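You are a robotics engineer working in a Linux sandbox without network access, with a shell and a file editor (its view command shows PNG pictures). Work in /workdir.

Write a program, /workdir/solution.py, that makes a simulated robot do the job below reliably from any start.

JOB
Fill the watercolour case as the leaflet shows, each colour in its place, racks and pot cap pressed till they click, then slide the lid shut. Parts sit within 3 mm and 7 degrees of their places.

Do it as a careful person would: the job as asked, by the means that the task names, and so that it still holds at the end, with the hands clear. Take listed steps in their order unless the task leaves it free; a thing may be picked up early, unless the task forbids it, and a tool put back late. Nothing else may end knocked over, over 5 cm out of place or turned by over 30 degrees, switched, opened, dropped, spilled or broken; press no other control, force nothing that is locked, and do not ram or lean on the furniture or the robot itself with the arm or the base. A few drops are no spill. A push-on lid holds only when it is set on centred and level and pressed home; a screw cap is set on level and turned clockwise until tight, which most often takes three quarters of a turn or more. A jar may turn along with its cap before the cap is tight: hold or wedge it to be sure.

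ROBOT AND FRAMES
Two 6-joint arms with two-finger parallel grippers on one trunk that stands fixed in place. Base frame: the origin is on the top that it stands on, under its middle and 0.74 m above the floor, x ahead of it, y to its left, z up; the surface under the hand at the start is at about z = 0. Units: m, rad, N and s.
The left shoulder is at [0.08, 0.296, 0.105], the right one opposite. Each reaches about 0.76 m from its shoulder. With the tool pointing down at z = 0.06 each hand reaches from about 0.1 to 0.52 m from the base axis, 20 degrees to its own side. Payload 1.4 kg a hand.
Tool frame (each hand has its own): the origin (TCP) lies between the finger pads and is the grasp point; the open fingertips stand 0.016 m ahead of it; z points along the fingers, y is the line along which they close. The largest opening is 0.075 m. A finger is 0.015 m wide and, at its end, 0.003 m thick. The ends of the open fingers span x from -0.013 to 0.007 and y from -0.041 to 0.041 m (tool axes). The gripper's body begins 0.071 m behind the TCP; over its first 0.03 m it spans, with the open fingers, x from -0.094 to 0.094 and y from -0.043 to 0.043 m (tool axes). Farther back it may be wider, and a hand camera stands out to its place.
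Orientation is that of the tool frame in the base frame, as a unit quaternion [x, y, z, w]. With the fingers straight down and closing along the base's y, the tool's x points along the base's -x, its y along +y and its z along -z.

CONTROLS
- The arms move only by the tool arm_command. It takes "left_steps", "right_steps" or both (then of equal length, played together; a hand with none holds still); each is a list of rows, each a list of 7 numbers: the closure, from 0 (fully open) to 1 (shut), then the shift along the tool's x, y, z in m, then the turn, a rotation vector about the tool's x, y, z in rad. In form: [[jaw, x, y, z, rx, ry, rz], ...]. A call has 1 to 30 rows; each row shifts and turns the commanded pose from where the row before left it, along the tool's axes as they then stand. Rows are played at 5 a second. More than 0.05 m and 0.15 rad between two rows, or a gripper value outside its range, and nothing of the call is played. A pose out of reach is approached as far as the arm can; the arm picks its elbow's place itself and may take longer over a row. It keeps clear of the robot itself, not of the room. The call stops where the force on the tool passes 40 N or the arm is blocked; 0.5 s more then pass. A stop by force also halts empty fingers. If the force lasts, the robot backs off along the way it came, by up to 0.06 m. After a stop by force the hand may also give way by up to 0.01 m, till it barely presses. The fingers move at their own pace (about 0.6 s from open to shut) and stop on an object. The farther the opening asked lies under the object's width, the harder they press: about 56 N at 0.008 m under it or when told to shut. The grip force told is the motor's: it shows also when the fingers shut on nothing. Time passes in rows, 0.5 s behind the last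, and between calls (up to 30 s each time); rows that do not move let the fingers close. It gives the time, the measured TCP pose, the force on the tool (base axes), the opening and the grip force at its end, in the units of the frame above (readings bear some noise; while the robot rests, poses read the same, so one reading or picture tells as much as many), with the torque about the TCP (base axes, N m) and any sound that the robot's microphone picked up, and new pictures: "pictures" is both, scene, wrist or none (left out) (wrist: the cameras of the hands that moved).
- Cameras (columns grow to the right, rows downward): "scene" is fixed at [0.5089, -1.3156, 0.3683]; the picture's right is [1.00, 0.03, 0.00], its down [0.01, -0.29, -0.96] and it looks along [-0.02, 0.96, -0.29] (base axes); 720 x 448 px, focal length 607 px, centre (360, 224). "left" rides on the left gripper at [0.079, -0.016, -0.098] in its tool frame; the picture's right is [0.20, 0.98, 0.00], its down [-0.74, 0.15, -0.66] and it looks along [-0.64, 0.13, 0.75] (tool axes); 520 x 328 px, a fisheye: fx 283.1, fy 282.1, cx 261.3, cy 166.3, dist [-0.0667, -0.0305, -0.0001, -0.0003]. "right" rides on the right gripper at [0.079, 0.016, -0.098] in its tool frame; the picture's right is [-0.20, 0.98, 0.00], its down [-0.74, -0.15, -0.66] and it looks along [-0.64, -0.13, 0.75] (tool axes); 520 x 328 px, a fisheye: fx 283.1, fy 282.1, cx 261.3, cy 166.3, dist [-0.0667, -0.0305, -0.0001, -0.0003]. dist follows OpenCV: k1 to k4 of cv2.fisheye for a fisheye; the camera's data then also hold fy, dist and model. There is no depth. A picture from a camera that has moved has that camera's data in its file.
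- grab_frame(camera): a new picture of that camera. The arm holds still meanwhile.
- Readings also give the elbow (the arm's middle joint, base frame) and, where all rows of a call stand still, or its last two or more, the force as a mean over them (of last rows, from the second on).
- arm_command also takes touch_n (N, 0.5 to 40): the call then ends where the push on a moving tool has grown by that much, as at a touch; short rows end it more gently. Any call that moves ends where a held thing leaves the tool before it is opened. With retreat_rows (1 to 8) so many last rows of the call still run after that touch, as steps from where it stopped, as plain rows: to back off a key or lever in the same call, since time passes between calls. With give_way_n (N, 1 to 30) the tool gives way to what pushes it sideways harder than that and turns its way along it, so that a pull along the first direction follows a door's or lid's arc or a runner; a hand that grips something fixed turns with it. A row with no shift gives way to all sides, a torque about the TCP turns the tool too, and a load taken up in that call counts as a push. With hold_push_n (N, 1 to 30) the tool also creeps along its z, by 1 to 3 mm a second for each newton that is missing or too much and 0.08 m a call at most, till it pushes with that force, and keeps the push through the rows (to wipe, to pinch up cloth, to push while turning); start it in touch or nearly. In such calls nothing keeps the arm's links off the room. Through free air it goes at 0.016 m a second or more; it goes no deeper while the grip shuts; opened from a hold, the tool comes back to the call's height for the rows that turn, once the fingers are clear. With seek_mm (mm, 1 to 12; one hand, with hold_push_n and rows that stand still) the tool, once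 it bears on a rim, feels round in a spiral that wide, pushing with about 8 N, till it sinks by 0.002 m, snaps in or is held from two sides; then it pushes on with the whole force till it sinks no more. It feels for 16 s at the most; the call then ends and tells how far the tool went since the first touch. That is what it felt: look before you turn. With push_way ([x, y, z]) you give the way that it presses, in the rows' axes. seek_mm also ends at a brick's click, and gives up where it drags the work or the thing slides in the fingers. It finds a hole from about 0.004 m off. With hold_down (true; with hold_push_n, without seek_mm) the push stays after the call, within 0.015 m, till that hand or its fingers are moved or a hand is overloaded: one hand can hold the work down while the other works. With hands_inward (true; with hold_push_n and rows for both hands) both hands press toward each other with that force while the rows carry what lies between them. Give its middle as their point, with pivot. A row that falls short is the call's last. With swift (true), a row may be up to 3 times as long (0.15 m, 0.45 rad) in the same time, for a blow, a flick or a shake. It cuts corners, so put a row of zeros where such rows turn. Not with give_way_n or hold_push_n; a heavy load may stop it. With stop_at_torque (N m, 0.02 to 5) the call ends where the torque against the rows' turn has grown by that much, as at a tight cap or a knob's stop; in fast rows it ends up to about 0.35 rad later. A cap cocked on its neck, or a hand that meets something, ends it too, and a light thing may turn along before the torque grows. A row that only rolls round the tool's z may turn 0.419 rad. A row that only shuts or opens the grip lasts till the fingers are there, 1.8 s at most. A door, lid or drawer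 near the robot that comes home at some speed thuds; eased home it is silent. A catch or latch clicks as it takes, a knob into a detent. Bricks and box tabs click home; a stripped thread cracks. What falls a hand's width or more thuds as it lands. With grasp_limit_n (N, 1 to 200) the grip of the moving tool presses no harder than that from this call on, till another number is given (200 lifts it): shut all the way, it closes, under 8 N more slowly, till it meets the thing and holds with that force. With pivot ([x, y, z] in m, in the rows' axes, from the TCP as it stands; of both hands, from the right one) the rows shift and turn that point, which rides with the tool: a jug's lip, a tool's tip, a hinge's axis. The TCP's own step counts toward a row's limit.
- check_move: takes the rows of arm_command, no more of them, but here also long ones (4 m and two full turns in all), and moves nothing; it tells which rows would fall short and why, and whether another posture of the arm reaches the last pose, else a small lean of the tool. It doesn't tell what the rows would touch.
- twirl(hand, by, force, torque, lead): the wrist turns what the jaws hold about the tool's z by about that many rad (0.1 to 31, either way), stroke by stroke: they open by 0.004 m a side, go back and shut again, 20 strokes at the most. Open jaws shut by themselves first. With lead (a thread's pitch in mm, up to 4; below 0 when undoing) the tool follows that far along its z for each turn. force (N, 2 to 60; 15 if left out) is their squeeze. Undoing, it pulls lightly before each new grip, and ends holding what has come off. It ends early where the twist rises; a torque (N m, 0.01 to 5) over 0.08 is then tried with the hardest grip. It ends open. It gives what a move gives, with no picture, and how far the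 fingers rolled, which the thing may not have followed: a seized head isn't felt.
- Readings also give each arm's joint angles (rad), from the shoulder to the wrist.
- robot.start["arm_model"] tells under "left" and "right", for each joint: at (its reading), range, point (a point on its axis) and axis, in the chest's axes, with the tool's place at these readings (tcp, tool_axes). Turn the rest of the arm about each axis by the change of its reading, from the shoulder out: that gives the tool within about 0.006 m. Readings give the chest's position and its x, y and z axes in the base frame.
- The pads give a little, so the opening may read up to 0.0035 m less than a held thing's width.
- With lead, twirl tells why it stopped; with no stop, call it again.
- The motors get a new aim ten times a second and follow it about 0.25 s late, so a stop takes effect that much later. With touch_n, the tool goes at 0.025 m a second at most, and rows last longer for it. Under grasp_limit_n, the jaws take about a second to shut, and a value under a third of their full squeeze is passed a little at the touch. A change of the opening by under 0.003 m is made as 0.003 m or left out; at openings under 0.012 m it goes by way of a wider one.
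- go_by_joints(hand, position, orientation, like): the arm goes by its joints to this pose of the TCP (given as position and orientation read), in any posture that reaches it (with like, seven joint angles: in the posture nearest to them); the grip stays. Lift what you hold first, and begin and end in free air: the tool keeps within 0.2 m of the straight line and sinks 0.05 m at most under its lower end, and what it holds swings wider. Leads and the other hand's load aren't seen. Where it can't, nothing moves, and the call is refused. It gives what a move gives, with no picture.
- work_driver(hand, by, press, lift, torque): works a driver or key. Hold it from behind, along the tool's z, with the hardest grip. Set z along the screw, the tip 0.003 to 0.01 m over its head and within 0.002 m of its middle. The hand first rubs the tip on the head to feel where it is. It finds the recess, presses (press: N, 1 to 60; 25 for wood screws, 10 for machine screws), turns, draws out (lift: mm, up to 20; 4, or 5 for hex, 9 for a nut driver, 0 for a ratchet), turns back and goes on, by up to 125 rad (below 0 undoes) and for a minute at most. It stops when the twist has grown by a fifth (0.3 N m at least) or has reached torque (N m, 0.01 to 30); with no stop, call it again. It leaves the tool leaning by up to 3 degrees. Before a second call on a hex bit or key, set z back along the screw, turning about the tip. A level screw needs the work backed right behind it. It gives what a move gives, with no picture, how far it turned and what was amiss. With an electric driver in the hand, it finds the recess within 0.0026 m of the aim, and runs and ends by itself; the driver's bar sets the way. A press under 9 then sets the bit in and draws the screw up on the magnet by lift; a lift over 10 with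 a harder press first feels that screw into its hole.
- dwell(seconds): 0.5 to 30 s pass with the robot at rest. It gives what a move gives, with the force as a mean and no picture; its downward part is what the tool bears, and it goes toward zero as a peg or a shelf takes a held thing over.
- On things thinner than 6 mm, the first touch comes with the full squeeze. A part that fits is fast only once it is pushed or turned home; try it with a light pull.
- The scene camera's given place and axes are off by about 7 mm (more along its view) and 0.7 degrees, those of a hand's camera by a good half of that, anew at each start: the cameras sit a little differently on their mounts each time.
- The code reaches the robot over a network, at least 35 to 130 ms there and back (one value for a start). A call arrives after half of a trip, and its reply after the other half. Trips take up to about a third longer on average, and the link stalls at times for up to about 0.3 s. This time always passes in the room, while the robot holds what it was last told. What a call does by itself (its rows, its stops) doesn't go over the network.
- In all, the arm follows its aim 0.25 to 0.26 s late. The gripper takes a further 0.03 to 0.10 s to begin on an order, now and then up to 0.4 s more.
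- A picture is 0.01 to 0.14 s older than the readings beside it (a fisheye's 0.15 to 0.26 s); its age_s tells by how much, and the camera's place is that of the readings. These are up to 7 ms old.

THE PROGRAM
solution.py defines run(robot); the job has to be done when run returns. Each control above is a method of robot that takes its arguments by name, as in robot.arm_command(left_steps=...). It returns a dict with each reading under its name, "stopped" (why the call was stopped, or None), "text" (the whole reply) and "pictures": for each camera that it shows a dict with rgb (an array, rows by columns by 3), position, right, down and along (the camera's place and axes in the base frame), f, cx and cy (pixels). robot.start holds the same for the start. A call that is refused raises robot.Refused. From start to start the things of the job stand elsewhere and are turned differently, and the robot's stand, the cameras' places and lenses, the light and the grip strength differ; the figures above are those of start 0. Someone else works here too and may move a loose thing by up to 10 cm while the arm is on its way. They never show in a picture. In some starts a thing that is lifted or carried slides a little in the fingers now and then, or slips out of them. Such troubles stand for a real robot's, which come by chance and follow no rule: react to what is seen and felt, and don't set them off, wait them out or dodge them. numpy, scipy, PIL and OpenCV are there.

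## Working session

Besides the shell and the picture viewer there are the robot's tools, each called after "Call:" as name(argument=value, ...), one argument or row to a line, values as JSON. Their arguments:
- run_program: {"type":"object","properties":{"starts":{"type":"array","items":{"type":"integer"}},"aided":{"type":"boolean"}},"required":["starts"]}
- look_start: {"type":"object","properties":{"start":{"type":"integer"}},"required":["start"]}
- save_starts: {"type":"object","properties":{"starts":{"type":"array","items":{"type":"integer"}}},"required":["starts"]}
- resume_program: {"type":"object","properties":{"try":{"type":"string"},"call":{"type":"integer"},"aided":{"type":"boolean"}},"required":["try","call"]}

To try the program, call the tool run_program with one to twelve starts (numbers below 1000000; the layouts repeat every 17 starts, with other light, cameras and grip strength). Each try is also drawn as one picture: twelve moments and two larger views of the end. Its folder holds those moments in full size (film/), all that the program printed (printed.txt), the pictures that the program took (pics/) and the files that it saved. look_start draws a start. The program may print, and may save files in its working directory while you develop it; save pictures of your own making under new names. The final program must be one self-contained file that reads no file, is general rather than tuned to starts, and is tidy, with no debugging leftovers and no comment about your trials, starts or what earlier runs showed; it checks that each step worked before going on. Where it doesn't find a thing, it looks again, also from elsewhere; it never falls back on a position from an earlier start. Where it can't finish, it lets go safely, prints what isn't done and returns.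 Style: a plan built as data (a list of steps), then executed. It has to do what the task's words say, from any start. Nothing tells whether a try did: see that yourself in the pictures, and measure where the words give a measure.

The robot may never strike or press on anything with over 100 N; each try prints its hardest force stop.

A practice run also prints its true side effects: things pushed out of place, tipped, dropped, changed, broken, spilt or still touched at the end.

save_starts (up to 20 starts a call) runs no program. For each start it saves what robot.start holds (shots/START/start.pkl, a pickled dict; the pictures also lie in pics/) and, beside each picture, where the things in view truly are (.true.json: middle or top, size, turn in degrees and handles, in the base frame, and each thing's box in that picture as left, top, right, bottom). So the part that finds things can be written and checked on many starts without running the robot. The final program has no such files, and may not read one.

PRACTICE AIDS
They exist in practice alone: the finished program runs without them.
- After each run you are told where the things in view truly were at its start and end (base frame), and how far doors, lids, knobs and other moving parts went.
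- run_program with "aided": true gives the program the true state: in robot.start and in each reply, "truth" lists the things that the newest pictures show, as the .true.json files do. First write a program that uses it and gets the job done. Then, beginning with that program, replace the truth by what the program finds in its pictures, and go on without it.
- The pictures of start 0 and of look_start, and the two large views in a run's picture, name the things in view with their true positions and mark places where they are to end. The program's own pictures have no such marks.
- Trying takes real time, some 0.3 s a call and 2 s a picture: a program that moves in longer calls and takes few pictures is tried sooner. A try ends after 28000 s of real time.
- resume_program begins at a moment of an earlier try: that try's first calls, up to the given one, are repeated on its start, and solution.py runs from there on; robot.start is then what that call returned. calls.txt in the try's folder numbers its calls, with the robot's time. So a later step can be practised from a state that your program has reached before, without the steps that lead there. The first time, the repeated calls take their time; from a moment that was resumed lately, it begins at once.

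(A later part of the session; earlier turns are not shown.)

```bash
cd /workdir && cat > t150.py <<'E'
from t145 import *
RD=eval(os.environ.get('RD','[.015,.015,.015]'))
lib.ERROR_DOUBT=np.r_[lib.ERROR_DOUBT,RD]
def locate(self,view):
    view.tool=pose(self.errors[15:])@forward(self.root,self.joints(view.motor,view.way));view.T=view.tool@self.mount
Arm.locate=locate
m0=Calibration.model
def model(self,view,landmark):
    T,J,noise=m0(self,view,landmark)
    if landmark is not None: i=18*self.arms.index(view.arm)+15;J[:3,i:i+3]=-np.eye(3)
    return T,J,noise
Calibration.model=model
TR={212:(341,202,165),213:(352,247,31),214:(374,-371,59),215:(297,238,-159),216:(333,-402,131),217:(206,100,-155),218:(273,-245,-16),219:(427,-301,67),220:(316,-392,50),221:(394,-317,71),222:(386,-365,29),223:(264,-86,-180)}
l0=rp.loadck
def load(*a):
    w=l0(*a)
    for arm in w.arms: arm.errors=np.zeros(18)
    return w
rp.loadck=load
if __name__=='__main__':
  res={}
  for s in sys.argv[1:]:
    s=rundir(s).split('/')[-1];w,room,views=prep(s);calibrate(room,views);C=keep[-1];t=TR.get(int(s[-3:]),(0,0,0))
    print(s,'cost %.0f/%d'%(sum(min(x,60) for x in C.misfits.values()),len(C.misfits)),'case err',np.round(room.case.T[:2,3]/MM-t[:2]),'%.1f'%((yaw_of(room.case.T)/DEG-t[2]+180)%360-180))
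    for k,a in enumerate(room.arms):
        if any(v.arm is a for v in views):
            print('  ',a.name[0],np.round(a.errors[:6]/DEG,1),np.round(a.errors[6:9],3),mm(a.errors[9:15]),'root',np.round(a.errors[15:]/MM,1),'+-%.1f'%(C.covariance[18*k+17,18*k+17]**.5/MM),flush=True)
E
(RD="[1e-5]*3" python3 t150.py 071_start215 071_start213 071_start212 071_start218 071_start216 071_start214 > /tmp/a.txt 2>&1 &) ; python3 t150.py 071_start215 071_start213 071_start212 071_start218 071_start216 071_start214; sleep 5; cat /tmp/a.txt
```

```text
071_start215 cost 183/54 case err [-23.   7.] 0.2
   l [ 0.8  0.1 -0.5  6.9 -0.3  2.1] [ 0.006 -0.001  0.037] [4.9 -3.5 0.3 | -0.2 -0.1 0.3] root [ 4.   4.9 -5. ] +-3.0
   r [0.3 1.1 2.2 2.5 0.9 0.4] [-0.014  0.006  0.001] [-2.2 -0.5 8.3 | -0.2 0.1 0.1] root [-0.8  3.1  9. ] +-5.3
071_start213 cost 228/53 case err [-4.  0.] 0.3
   l [ 0.2 -0.2  0.2  4.3  1.2  2.8] [0.018 0.012 0.   ] [0.7 -0.8 1.4 | -0.0 -0.3 0.5] root [13.  -2.5 -1. ] +-2.5
   r [ 1.3 -0.4 -1.5 -0.7 -2.9 -1.1] [ 0.016 -0.002 -0.001] [2.0 1.5 1.1 | 0.2 -0.4 -0.2] root [-11.1   2.4  -4.3] +-6.9
071_start212 cost 190/57 case err [-5. -1.] -0.5
   l [-1.  -0.6  0.5 -0.8  1.  -0.5] [0.04  0.021 0.006] [-1.1 1.7 3.9 | 0.2 -0.3 -0.0] root [-4.5  0.6  5.8] +-3.1
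   r [-0.1 -0.3  0.8  2.6 -0.8  4.1] [ 0.015  0.001 -0.   ] [-0.0 3.6 5.3 | 0.1 -0.0 0.2] root [1.9 4.3 2.2] +-6.7
071_start218 cost 166/38 case err [1. 9.] 0.1
   r [ 0.1  0.2  0.1  0.6  0.8 -2.1] [0.012 0.    0.005] [5.4 2.9 -1.6 | -0.1 -0.2 -0.5] root [3.5 6.  4.2] +-2.6
071_start216 cost 90/40 case err [4. 6.] 0.7
   r [ 0.6  0.2 -1.1  0.8 -0.5  1.1] [-0.004  0.009  0.018] [3.1 0.0 -3.7 | 0.1 -0.4 0.1] root [ 1.4  5.1 -0.6] +-2.6
071_start214 cost 151/39 case err [1. 4.] 0.5
   r [ 0.4 -0.1  0.9 -0.2  1.3  3.3] [-0.003  0.017  0.024] [2.4 -4.6 0.8 | 0.2 -0.0 0.1] root [1.5 2.1 4.4] +-2.5
071_start215 cost 191/54 case err [-26.   3.] 0.6
   l [ 1.3 -0.2  0.8  5.8 -0.3  2.1] [0.013 0.002 0.04 ] [4.9 -3.5 0.3 | -0.2 -0.1 0.4] root [ 0.  0. -0.] +-0.0
   r [0.7 1.1 0.3 4.4 0.8 0.3] [-0.021  0.004  0.   ] [-2.2 -0.6 8.4 | -0.2 0.0 0.1] root [-0. -0.  0.] +-0.0
071_start213 cost 236/53 case err [-15.  14.] 2.7
   l [ 2.5 -0.2  0.3  4.1  1.2  2.9] [0.018 0.011 0.001] [0.7 -0.8 1.4 | -0.0 -0.3 0.5] root [ 0. -0. -0.] +-0.0
   r [ 3.9  0.3 -1.2 -1.5 -3.  -1.4] [ 0.008 -0.002 -0.002] [2.0 1.5 1.0 | 0.1 -0.4 -0.3] root [-0.  0. -0.] +-0.0
071_start212 cost 198/57 case err [-2. -5.] -1.1
   l [-1.7 -0.2 -1.   0.5  1.  -0.5] [0.03  0.017 0.002] [-1.1 1.6 3.9 | 0.2 -0.3 -0.0] root [-0. -0.  0.] +-0.0
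   r [-0.4  0.6 -0.5  3.4 -0.8  3.8] [ 0.008 -0.002 -0.001] [-0.1 3.7 5.4 | 0.1 -0.1 0.2] root [0. 0. 0.] +-0.0
071_start218 cost 167/38 case err [-2.  3.] 0.1
   r [ 0.1  0.5 -1.   1.5  0.8 -2.1] [ 0.005 -0.002  0.002] [5.4 2.9 -1.6 | -0.1 -0.2 -0.5] root [0. 0. 0.] +-0.0
071_start216 cost 91/40 case err [2. 1.] 0.6
   r [ 0.5  0.2 -0.9  0.6 -0.5  1.1] [-0.003  0.008  0.017] [3.1 0.0 -3.7 | 0.1 -0.4 0.1] root [ 0. -0. -0.] +-0.0
071_start214 cost 150/39 case err [-1.  1.] 0.4
   r [ 0.2  0.1 -0.3  0.8  1.3  3.3] [-0.008  0.02   0.025] [2.3 -4.5 0.9 | 0.2 0.0 0.1] root [ 0. -0.  0.] +-0.0
```

```bash
cd /workdir && ls src && wc -l src/* && cat build.sh && cat rs.sh && cat ev.sh
```

```text
a_geometry.py
b_vision.py
c_scene.py
d_arm.py
e_calibration.py
f_parts.py
g_room.py
h_survey.py
i_find.py
j_grasps.py
j_slides.py
k_handler.py
l_worker.py
m_plan.py
   256 src/a_geometry.py
   437 src/b_vision.py
   144 src/c_scene.py
   251 src/d_arm.py
    83 src/e_calibration.py
   195 src/f_parts.py
   229 src/g_room.py
   113 src/h_survey.py
   140 src/i_find.py
   216 src/j_grasps.py
   173 src/j_slides.py
   503 src/k_handler.py
   438 src/l_worker.py
    52 src/m_plan.py
  3230 total
#!/bin/bash
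# build.sh [extra files]: lib.py = all of src; solution.py = src + extras
cd /workdir; cat src/*.py > lib.py; cat src/*.py "$@" > solution.py
#!/bin/bash
# rs.sh RUN ck END : build a resume test that stops before PLAN[END]
cd /workdir; sed "s/@R/$1/; s/@C/$2/; s/@E/$3/" x22.t > x22.py; ./build.sh dev.py x22.py; grep " $2 [0-9]*s$" runs/$1/notes.txt | cut -c1-100
#!/bin/bash
# ev.sh RUN from to : the notes that matter
awk -v a=$2 -v b=$3 '$1>=a && $1<=b' /workdir/runs/$1/notes.txt | grep -v "relocate\|find_box\| case [01]\|miss\|settle\|EXC $\|  >>\| touch \| put \[\| feel:\|mouth\| ways \| sweeps\| open N\| down \[" | sed 's/np.float64//g; s/ None//g; s/\x27//g' | cut -c1-${W:-135}
```

```bash
cd /workdir && cat src/d_arm.py src/e_calibration.py src/h_survey.py
```

```text
# ---------------------------------------------------------------- one arm

FULL_GAP = 0.075
PAD = np.array([0.00075, 0, 0.0125])    # the point of the pads that takes a part, in the tool frame
PLAY = 0.001 * np.array([3.5, 1, 0.5, 2.5, 3.5, 2])      # a link trails its motor by this much
STIFFNESS = np.array([80, 80, 80, 10, 10, 10])           # of the motors, in N m per rad
OFFSETS, SAG, MOUNT = slice(0, 6), slice(6, 9), slice(9, 15)
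ERROR_DOUBT = np.array([0.03] + [0.05] * 5 + [0.03] * 3 + [0.004] * 3 + [0.012] * 3)


def levers(q):
    """How far out the hand hangs from the shoulder, the elbow and the wrist, in the joints' places."""
    slope = q[..., 1] + q[..., 2] - np.pi / 2
    wrist = -0.13 * np.sin(slope + q[..., 3] - np.pi / 2)
    elbow = wrist + FOREARM[0] * np.cos(slope) + FOREARM[1] * np.sin(slope)
    return np.stack([elbow + UPPER_ARM * np.sin(q[..., 1]), elbow, wrist], -1)


class Arm:
    """An arm with what is known of its errors. Joint angles are the links' true ones unless named motor or aim."""

    def __init__(self, robot, name):
        self.robot, self.name, self.side = robot, name, 1 if name == "left" else -1
        points = robot.start["arm_model"][name]["point"]
        self.root = np.round(robot.start["chest position"], 2) * (1, 1, 0) + (*points[0][:2], robot.start["chest position"][2])
        self.errors = np.zeros(len(ERROR_DOUBT))
        self.motor, self.way = None, np.zeros(6)
        self.clicks = 0                 # of parts that it heard click home, less those that it heard pop out
        self.read(robot.start)
        self.nominal_mount = inv(forward(self.root, self.motor)) @ View(robot.start["pictures"][name]).T
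        self.aim, self.synced = self.motor.copy(), False
        self.rub, self.stops = np.ones(6), np.full(6, 2)    # each joint's friction over the usual, and from how many stops
        self.opening = self.gap
        self.held = self.hold = None    # the part in the fingers, and its pose in the tool frame
        self.grasp = None               # how it was taken
        self.gain = np.ones(3)          # the camera's white balance
        self.probe = View(robot.start["pictures"][name])    # to try out what a picture would show
        self.probe.T = self.mount
        self.probe.blocked |= self.probe.cover([np.vstack(finger_hulls(gap)[:4]) for gap in (0, FULL_GAP)] + finger_hulls(0)[4:], 4)
        self.probe.blocked[:12] = self.probe.blocked[-12:] = True

    def read(self, reply):
        j, s = reply[self.name + "_joint angles"], self.side
        motor = np.array([-s * j[0], j[1], j[3], j[4], s * (j[5] - np.pi / 2), s * j[6]])
        position = forward(self.root, motor)[:3, 3]
        J = jacobian(self.root, motor, position)[:3]
        motor += J.T @ np.linalg.solve(J @ J.T + 0.02 * np.eye(3), reply[self.name + "_position"] - position)
        if self.motor is not None:
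            self.way = np.clip(self.way + (motor - self.motor) / np.maximum(PLAY, 0.002), -1, 1)
        self.motor, self.reply = motor, reply
        self.gap = reply[self.name + "_finger_gap"]
        self.listen(reply)

    def listen(self, reply):
        heard = reply.get("heard") or ""
        self.clicks += heard.count("snap") - heard.count("pop")
        return reply

    def bend(self, q):
        """True minus motor angles, without the play."""
        bend = np.zeros(np.shape(q)) + self.errors[OFFSETS]
        bend[..., 1:4] += self.errors[SAG] * levers(q)
        return bend

    def joints(self, motor, way):
        return motor + self.bend(motor) - PLAY * way

    @property
    def q(self):
        return self.joints(self.motor, self.way)

    @property
    def tool(self):
        return forward(self.root, self.q)

    @property
    def mount(self):
        return nudge(self.nominal_mount, self.errors[MOUNT])

    @property
    def load(self):
        """Balls round what is held, in the tool frame."""
        return None if self.held is None else placed(self.hold, self.held.kind.balls)

    @property
    def empty(self):
        """Whether the fingers have shut farther than what they took would let them."""
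        return self.gap < max(self.grasp.width - 0.005, 0.001)

    def friction(self, q):
        """How far a moving motor trails its aim."""
        shoulder, _, wrist = np.abs(levers(q))
        return 0.001 * self.rub * (7, np.clip(66 * shoulder - 2, 8, 30), 18, 13 + 35 * wrist, 13, 14)

    def strain(self, q, point, force):
        """How far the motors must be aimed past their angles for a point of the tool to exert a force."""
        return jacobian(self.root, q, apply(forward(self.root, q), point))[:3].T @ force / STIFFNESS

    def give(self, way):
        """How far the pads give way to a newton along a way."""
        return self.strain(self.q, PAD, way) ** 2 @ STIFFNESS

    def droop(self, q):
        """How far the weight of the arm and of what it holds takes the motors past their aim."""
        load = 0 if self.held is None else self.strain(q, self.hold[:3, 3], self.held.kind.weight * UP)
        return np.r_[0, levers(q) * (0.014, 0.005, 0.02), 0, 0] - load

    def lag(self):
        """How far the motors trail their aim, in units of their friction."""
        return (self.aim + self.droop(self.q) - self.motor) / self.friction(self.q)

    def slack(self, q):
        """How far the motors stay from their limits at these angles; -1 where there are none."""
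        motor = q - self.bend(q)
        return np.nan_to_num(np.minimum(motor - JOINT_LOW, JOINT_HIGH - motor).min(-1), nan=-1)

    def self_gap(self, q, gap):
        """How clear of the robot itself the hand is for the controller, which goes by the motors' angles."""
        upper, _, tool = arm_balls(self.root, q - self.bend(q))
        hand = placed(tool, hand_balls(self.side, gap))
        foot = (box_distance(hand[..., :3] - self.root * (1, 1, 0), -FOOT, FOOT) - hand[..., 3]).min(-1)
        return np.min([foot, ball_gap(hand, upper[..., 2:, :]), ball_gap(hand, MAST_BALLS[:10])], 0)

    def balls(self):
        upper, fore, tool = arm_balls(self.root, self.q)
        return np.vstack([upper, fore, placed(tool, hand_balls(self.side, self.gap))])

    def outline(self, q):
        """Fewer and larger balls round the arm at some angles."""
        upper, fore, tool = arm_balls(self.root, q)
        return np.vstack([upper, fore, placed(tool, HAND_OUTLINE)])

    def reach(self, tools):
        """The angles for poses of the tool, which are leant outward about the pads where the elbow or the wrist needs it."""
        pads = apply(tools, PAD)
        axes = np.cross(unit((pads - self.root) * (1, 1, 0)), UP)
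        q = inverse(self.root, pose(pads) @ rot(np.multiply.outer(np.arange(0, 0.25, 0.005), axes)) @ pose(-pads) @ tools)
        motor = q - self.bend(q)
        able = (motor[..., 2] > JOINT_LOW[2] + 0.13) * (1 + (motor[..., 3] < JOINT_HIGH[3] - 0.05))
        if not able.any(0).all():
            raise Trouble(f"the {self.name} arm can't reach")
        return np.take_along_axis(q, able.argmax(0)[None, ..., None], 0)[0]

    def sync(self):
        """Tell the controller the motors' aim anew, since steps add up with small errors; failing that, where they stand."""
        stand, s = self.motor, self.side
        if stand[2] < JOINT_LOW[2]:
            stand = self.reach(self.tool[None])[0] - self.bend(stand)
        for aim in np.clip([self.aim] * self.synced + [stand], JOINT_LOW + 0.01, JOINT_HIGH - 0.01):
            T = forward(self.root, aim)
            with suppress(self.robot.Refused):
                self.read(self.robot.go_by_joints(
                    hand=self.name, position=T[:3, 3].tolist(), orientation=Rotation.from_matrix(T[:3, :3]).as_quat().tolist(),
                    like=np.r_[-s * aim[0], aim[1], 0, aim[2], aim[3], s * aim[4] + np.pi / 2, s * aim[5]].tolist()))
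                self.aim, self.synced = aim, True
                return
        self.aim, self.synced = self.motor.copy(), False

    def play(self, aims, pace=0.04, still=0, **options):
        """Lead the motors' aim through a list of angles, by at most pace metres a row."""
        path = [self.aim]
        for aim in np.clip(np.reshape(aims, (-1, 6)), JOINT_LOW, JOINT_HIGH):
            poses = forward(self.root, np.linspace(path[-1], aim, 9))
            steps = between(poses[:-1], poses[1:])
            count = 8 * max(norm(steps[:, :3]).max() / pace, norm(steps[:, 3:]).max() / min(0.135, 5 * pace))
            path += list(np.linspace(path[-1], aim, int(count) + 2)[1:])
        path += path[-1:] * still
        for first in range(1, len(path), 30):
            aims = np.array([self.aim] + path[first:first + 30])
            poses = forward(self.root, aims)
            steps = inv(poses[:-1]) @ poses[1:]
            rows = np.c_[np.full(len(steps), np.clip(1 - self.opening / FULL_GAP, 0, 1)), steps[:, :3, 3], rotvec(steps)]
            reply = self.robot.arm_command(**{self.name + "_steps": rows.tolist()}, **options)
            self.read(reply)
            self.aim, short = aims[-1], "out of reach" in reply["text"]
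            touched = reply["stopped"] or "leant on" in reply["text"] and "it leant on something"
            if (touched or np.abs(self.aim - self.motor).max() > 0.35
                    or short and norm(between(poses[-1], forward(self.root, self.motor))[:3]) > 0.03):
                self.aim, self.synced = self.motor.copy(), False
                raise Trouble(f"the {self.name} arm was held up: {touched}") if touched else Shortfall(f"the {self.name} arm fell short")
            if short:
                self.sync()

    def follow(self, path, pace=0.04, still=1, forces=(0 * UP,), point=PAD, **options):
        """Lead the links through a list of angles, aiming ahead by the friction, the play and the forces to bear on with."""
        aims, last, play, run = [], self.q, self.way, np.zeros(6)
        lead = np.clip(self.lag(), -0.7, 0.7)
        shares = np.linspace(0, len(forces) - 1, len(path) + 1)[1:]
        for q, force in zip(path, np.transpose([np.interp(shares, range(len(forces)), f) for f in np.transpose(forces)])):
            step = np.where(np.abs(q - last) > 0.002, q - last, 0)
            last, run = last + step, np.where(run * step < 0, 0, run) + step
            lead, play = (np.where(step, np.sign(step), old) for old in (lead, play))
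            aims.append(q - self.bend(q - self.bend(q)) + PLAY * play + self.friction(q) * lead - self.droop(q)
                        + self.strain(q, point, force))
        self.play(aims, pace, still, **options)
        if still and not np.any(forces) and self.tool[2, 3] > 0.07:
            self.stops = self.stops + (np.abs(run) > 0.035)
            self.rub = self.rub * (1 + (np.abs(run) > 0.035) * np.clip(lead * self.lag() - 1, -0.7, 0.7) / self.stops)

    def glide(self, *targets, pace=0.012, **options):
        """Lead the tool along straight lines through poses."""
        poses = [self.tool]
        for T in targets:
            start, step = poses[-1], between(poses[-1], T)
            shares = np.linspace(0, 1, 2 + int(max(norm(step[:3]), 0.15 * norm(step[3:])) / max(0.9 * pace, 0.005)))
            poses += [nudge(start, share * step) for share in shares[1:]]
        self.follow(self.reach(np.array(poses[1:])), pace, **options)

    def miss(self, T):
        """Where the pads are, from where they would be at a pose and in its axes."""
        return apply(inv(T) @ self.tool, PAD) - PAD

    def settle(self, T, allowed):
        """Make up, joint by joint, for what the friction has left of the way to a pose; False if the pads stay too far off."""
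        for _ in range(3):
            if np.all(np.abs(self.miss(T)) < allowed) or np.abs(self.lag()).max() > 3.5:
                break
            step = self.reach(T[None])[0] - self.q
            way = np.sign(step) * (np.abs(step) > 0.0015)
            stuck = np.maximum(0.7 - way * self.lag(), 0) * self.friction(self.q) + (1 - way * self.way) * PLAY
            self.play([self.aim + step + way * stuck], 0.012, still=2)
            note("settle", self.miss(T) / MM, np.round(step * 1000), np.round(self.lag(), 1))
        return np.all(np.abs(self.miss(T)) < allowed)

    def push(self, force, point=PAD, **options):
        """Aim the motors so that a point of the tool bears on what it touches with a force."""
        strain = self.strain(self.q, point, force)
        self.play([self.motor - self.droop(self.q) + strain + np.clip(strain, -self.friction(self.q), self.friction(self.q))], **options)

    def grip(self, opening, **options):
        self.opening = opening
        self.play([], still=2, **options)

    def look(self, bodies):
        """A picture, in which the balls bodies stand in the way."""
        view = View(self.listen(self.robot.grab_frame(camera=self.name))["pictures"][self.name])
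        view.arm, view.motor, view.way, view.gap, view.bodies = self, self.motor, self.way, self.gap, bodies
        self.locate(view)
        self.mask(view)
        return view

    def locate(self, view):
        view.tool = forward(self.root, self.joints(view.motor, view.way))
        view.T = view.tool @ self.mount

    def mask(self, view):
        view.balance(self.gain)
        fingers = view.cover([apply(view.tool, hull) for hull in finger_hulls(view.gap)], 3)
        view.blocked = view.off_lens | fingers | view.cover_balls(view.bodies)


# ---------------------------------------------------------------- calibration

JOINT_NOISE = 0.001 * np.array([2, 2, 2, 3, 3, 3])
FIT_NOISE = np.diag([0.0003] * 3 + [0.0015] * 3) ** 2


def both_parts(turn):
    """A turn applied to the shift and to the rotation of a nudge."""
    return np.kron(np.eye(2), turn[:3, :3])


class Calibration:
    """Least squares for the arms' errors and the places of landmarks, which stand level, from fits in many pictures."""

    def __init__(self, arms):
        self.arms, self.landmarks, self.guesses, self.sightings = arms, [], [], {}
        self.doubt = np.tile(ERROR_DOUBT, len(arms))
        self.covariance = np.diag(self.doubt ** 2)

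    def add(self, landmark, doubt):
        self.landmarks.append(landmark)
        self.guesses.append(landmark.T)
        self.doubt = np.r_[self.doubt, doubt]
        self.covariance = block_diag(self.covariance, np.diag(np.square(doubt)))
        return landmark

    def model(self, view, landmark):
        """Where a landmark (None: the tool) should be, how the unknowns nudge it in the picture, and the noise."""
        T = view.tool if landmark is None else landmark.T
        J, noise = np.zeros((6, len(self.doubt))), FIT_NOISE
        own = J[:, len(ERROR_DOUBT) * self.arms.index(view.arm):]
        camera = pose(view.eye, view.tool[:3, :3])
        own[:, MOUNT] = -np.c_[np.vstack([camera[:3, :3], np.zeros((3, 3))]), twists([camera] * 3, range(3), T[:3, 3])]
        if landmark is not None:
            joints = jacobian(view.arm.root, view.motor, T[:3, 3])
            own[:, OFFSETS], own[:, SAG] = -joints, -joints[:, 1:4] * levers(view.motor)
            first = len(ERROR_DOUBT) * len(self.arms) + 3 * self.landmarks.index(landmark)
            J[:, first:first + 3] = np.eye(6)[:, [0, 1, 5]]
            noise = noise + (joints * JOINT_NOISE ** 2) @ joints.T
        return T, J, noise

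    def sight(self, view, landmark, coarse=False):
        """Fit a landmark (None: the fingers) in a picture, as far from its place as the doubt allows."""
        T, J, noise = self.model(view, landmark)
        spread = J @ self.covariance @ J.T + noise
        pixels = view.focal[0] * np.sqrt(np.trace(spread[:3, :3])) / norm(T[:3, 3] - view.eye)
        reaches = [r for r in (40, 24, 14, 8) if r < 3 * pixels] + [5, 3, 2]
        if landmark is None:
            found = fit(view, lambda eye, up: finger_wire(view.gap, eye), T, 4 * spread, reaches, blocked=view.off_lens)
        elif coarse:
            found = fit(view, landmark.kind.outline, T, 4 * spread, reaches[:-1])
        else:
            found = fit(view, landmark.kind.wire, T, 4 * spread, reaches)
        self.sightings.pop((view, landmark), None)
        if found.count >= 25 and found.score > 0.4:
            turn = both_parts(view.T)
            self.sightings[view, landmark] = inv(view.T) @ found.T, turn.T @ found.info @ turn * (0.01 if coarse else 0.1)
        return found

    def solve(self, rounds=4):
        for _ in range(rounds):
            moved = [between(guess, landmark.T)[[0, 1, 5]] for guess, landmark in zip(self.guesses, self.landmarks)]
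            H = np.diag(self.doubt ** -2)
            g = -H @ np.concatenate([arm.errors for arm in self.arms] + moved)
            self.misfits = {}
            for (view, landmark), (seen, info) in self.sightings.items():
                view.arm.locate(view)
                T, J, noise = self.model(view, landmark)
                turn = both_parts(view.T)
                info = turn @ info @ turn.T
                weight, miss = np.linalg.solve(np.eye(6) + info @ noise, info), between(T, view.T @ seen)
                doubt = J @ self.covariance @ J.T
                misfit = self.misfits[view, landmark] = miss @ np.linalg.solve(np.eye(6) + weight @ doubt, weight) @ miss
                weight /= 1 + (misfit / 20) ** 2
                H, g = H + J.T @ weight @ J, g + J.T @ weight @ miss
            self.covariance = np.linalg.inv(H)
            steps = np.split(self.covariance @ g, np.cumsum([len(ERROR_DOUBT)] * len(self.arms) + [3] * len(self.landmarks)))
            for arm, step in zip(self.arms, steps):
                arm.errors = arm.errors + step
            for landmark, step in zip(self.landmarks, steps[len(self.arms):]):
                landmark.T = nudge(landmark.T, np.r_[step[:2], 0, 0, 0, step[2]])


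# ---------------------------------------------------------------- looking over the bench

VIEWPOINTS = np.array([posture(*place) + (yaw * DEG, 0, 0, 0, 0, roll * DEG)
                       for place in ((0.16, 0.16, 5), (0.28, 0.17, 8), (0.40, 0.17, 12), (0.48, 0.17, 27), (0.55, 0.15, 38))
                       for yaw in range(-140, 141, 10) for roll in (0, 80, -80)])


def scan(room, arm, points, least, gaps=None):
    """Take pictures until one more would show fewer than least points that need it."""
    choices = VIEWPOINTS + room.random.uniform(-1, 1, VIEWPOINTS.shape) * (0.08, 0, 0, 0, 0.12, 0.15)
    choices = choices[room.clearance(arm, choices, FULL_GAP, arm.load) > HEADROOM]
    shown, probe = [], arm.probe
    for q in choices:
        probe.T = forward(arm.root, q) @ arm.mount
        rays, seen = probe.eye - points, probe.sees(probe.project(points), probe.blocked | probe.cover_balls(room.bodies(arm, q)))
        if room.case is not None:
            seen &= ~room.behind_walls(points, probe.eye)
        shown.append(seen * ramp(norm(rays), 0.46, 0.38) * ramp(unit(rays)[:, 2], 0.55, 0.68))
    need, shown, chosen, views = np.ones(len(points)), np.array(shown), [], []
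    while np.minimum(shown, need).sum(1).max() >= least:
        best = np.minimum(shown, need).sum(1).argmax()
        chosen.append(best)
        need, shown[best] = np.maximum(need - 0.75 * shown[best], 0), 0
    while chosen:
        chosen.sort(key=lambda k: np.abs((choices[k] - arm.q) * (2, 1, 1, 1, 1, 0.7)).max())
        arm.opening = gaps[len(views) % len(gaps)] if gaps else arm.opening
        with suppress(Shortfall):
            room.travel(arm, choices[chosen.pop(0)], still=2)
            views.append(room.look(arm))
    return views


def bench_points(room, whole=False):
    """Points all over the part of the table where things are laid out, or over the whole of it."""
    x, y = combinations(np.arange(-0.57, 0.16, 0.03), np.arange(-0.69, 0.7, 0.03))
    usual = (x > -0.55) & (x < 0.05) & (np.abs(y) < 0.52)
    points = apply(room.bench, np.c_[x, y, 0.01 + 0 * x])[((x < -0.01) | (np.abs(y) > 0.22)) & (usual | whole)]
    reach = np.min([norm(points[:, :2] - arm.root[:2]) for arm in room.arms], 0)
    return points[(reach > 0.06) & (reach < 0.8) & (norm(points[:, :2]) > 0.07)]


def showing(views, point, least=0.0):
    """The views that show a point, the best first."""
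    return sorted((view for view in views if worth(view, point) > least), key=lambda view: -worth(view, point))


def calibrate(room, views):
    """Work out the arms' errors and where the boards, the case and the leaflet stand."""
    calibration = Calibration(room.arms)
    room.boards = [Part(BOARD_KIND, room.bench @ place) for place in BOARD_PLACES]

    def refine(landmarks, *passes):
        for coarse in passes:
            for view in views:
                view.arm.locate(view)
                for landmark in landmarks:
                    calibration.sight(view, landmark, coarse)
            calibration.solve(5)
        for view in views:
            view.arm.locate(view)
            view.arm.mask(view)

    for arm in room.arms:
        own = [view for view in views if view.arm is arm]
        if own:
            arm.gain = grey_gain(np.vstack([view.rgb for view in own]), np.vstack([~view.blocked for view in own]))
        for view in own[:6]:
            arm.locate(view)
            calibration.sight(view, None)
            calibration.solve(1)
    refine([])
    near, far = sorted(room.boards, key=lambda board: -sum(worth(view, board.middle) for view in views))
    case = Part(CASE_KIND, room.bench @ shift(-0.25))
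    for thing, reach, turn in ((near, 0.1, 5), (case, 0.25, 90), (far, 0.12, 5)):
        thing.T = find_box(views, room.bench, thing.kind, thing.T, reach, turn)
        if thing.T is None:
            raise Trouble(f"the {thing.kind.name} was not found")
        calibration.add(thing, (0.04, 0.04, 0.1) if thing is near else (0.02, 0.02, 0.1))
        refine(calibration.landmarks, True, True)
    room.case = case
    case.T = calibration.guesses[1] = open_end(case.T, views)
    refine(calibration.landmarks, False, False)
    T = find_leaflet(views, room.bench)
    if T is not None:
        room.leaflet, room.leaflet_doubt = T, (0.005, 0.005)
        room.bench, room.wall = T @ shift(y=(inv(T) @ room.bench)[1, 3]), WALL


def open_end(T, views):
    """Of a pose of the case and the same turned end for end, the one that fits the pictures."""
    def agreement(T):
        fits = [fit(view, case_wire, T, (0.003,) * 3 + (0.01,) * 3) for view in showing(views, T[:3, 3])[:5]]
        return sum(found.score * found.count for found in fits)
    return max(T, T @ rot_z(np.pi), key=agreement)


def relocate(room, thing, views):
    """The pose of the case or of a board that may have been moved."""
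    kind = thing.kind
    T = find_box(views, room.bench, kind, thing.T, *(0.2, 90) if kind is CASE_KIND else (0.1, 25))
    if T is None:
        raise Trouble(f"the {kind.name} was not found")
    for wire, doubt, reaches in ((kind.outline, 0.01, (24, 14, 8, 5)), (kind.wire, 0.003, (6, 4, 2.5))):
        for view in showing(views, T[:3, 3])[:4][::-1]:
            found = fit(view, wire, T, (doubt, doubt, 0.002, 0.01, 0.01, 6 * doubt), reaches)
            note("relocate %.2f n %d" % (found.score, found.count), between(T, found.T))
            if found.score > 0.4:
                T = level(found.T)
        if kind is CASE_KIND and wire is kind.outline:
            T = open_end(T, views)
    return T
```

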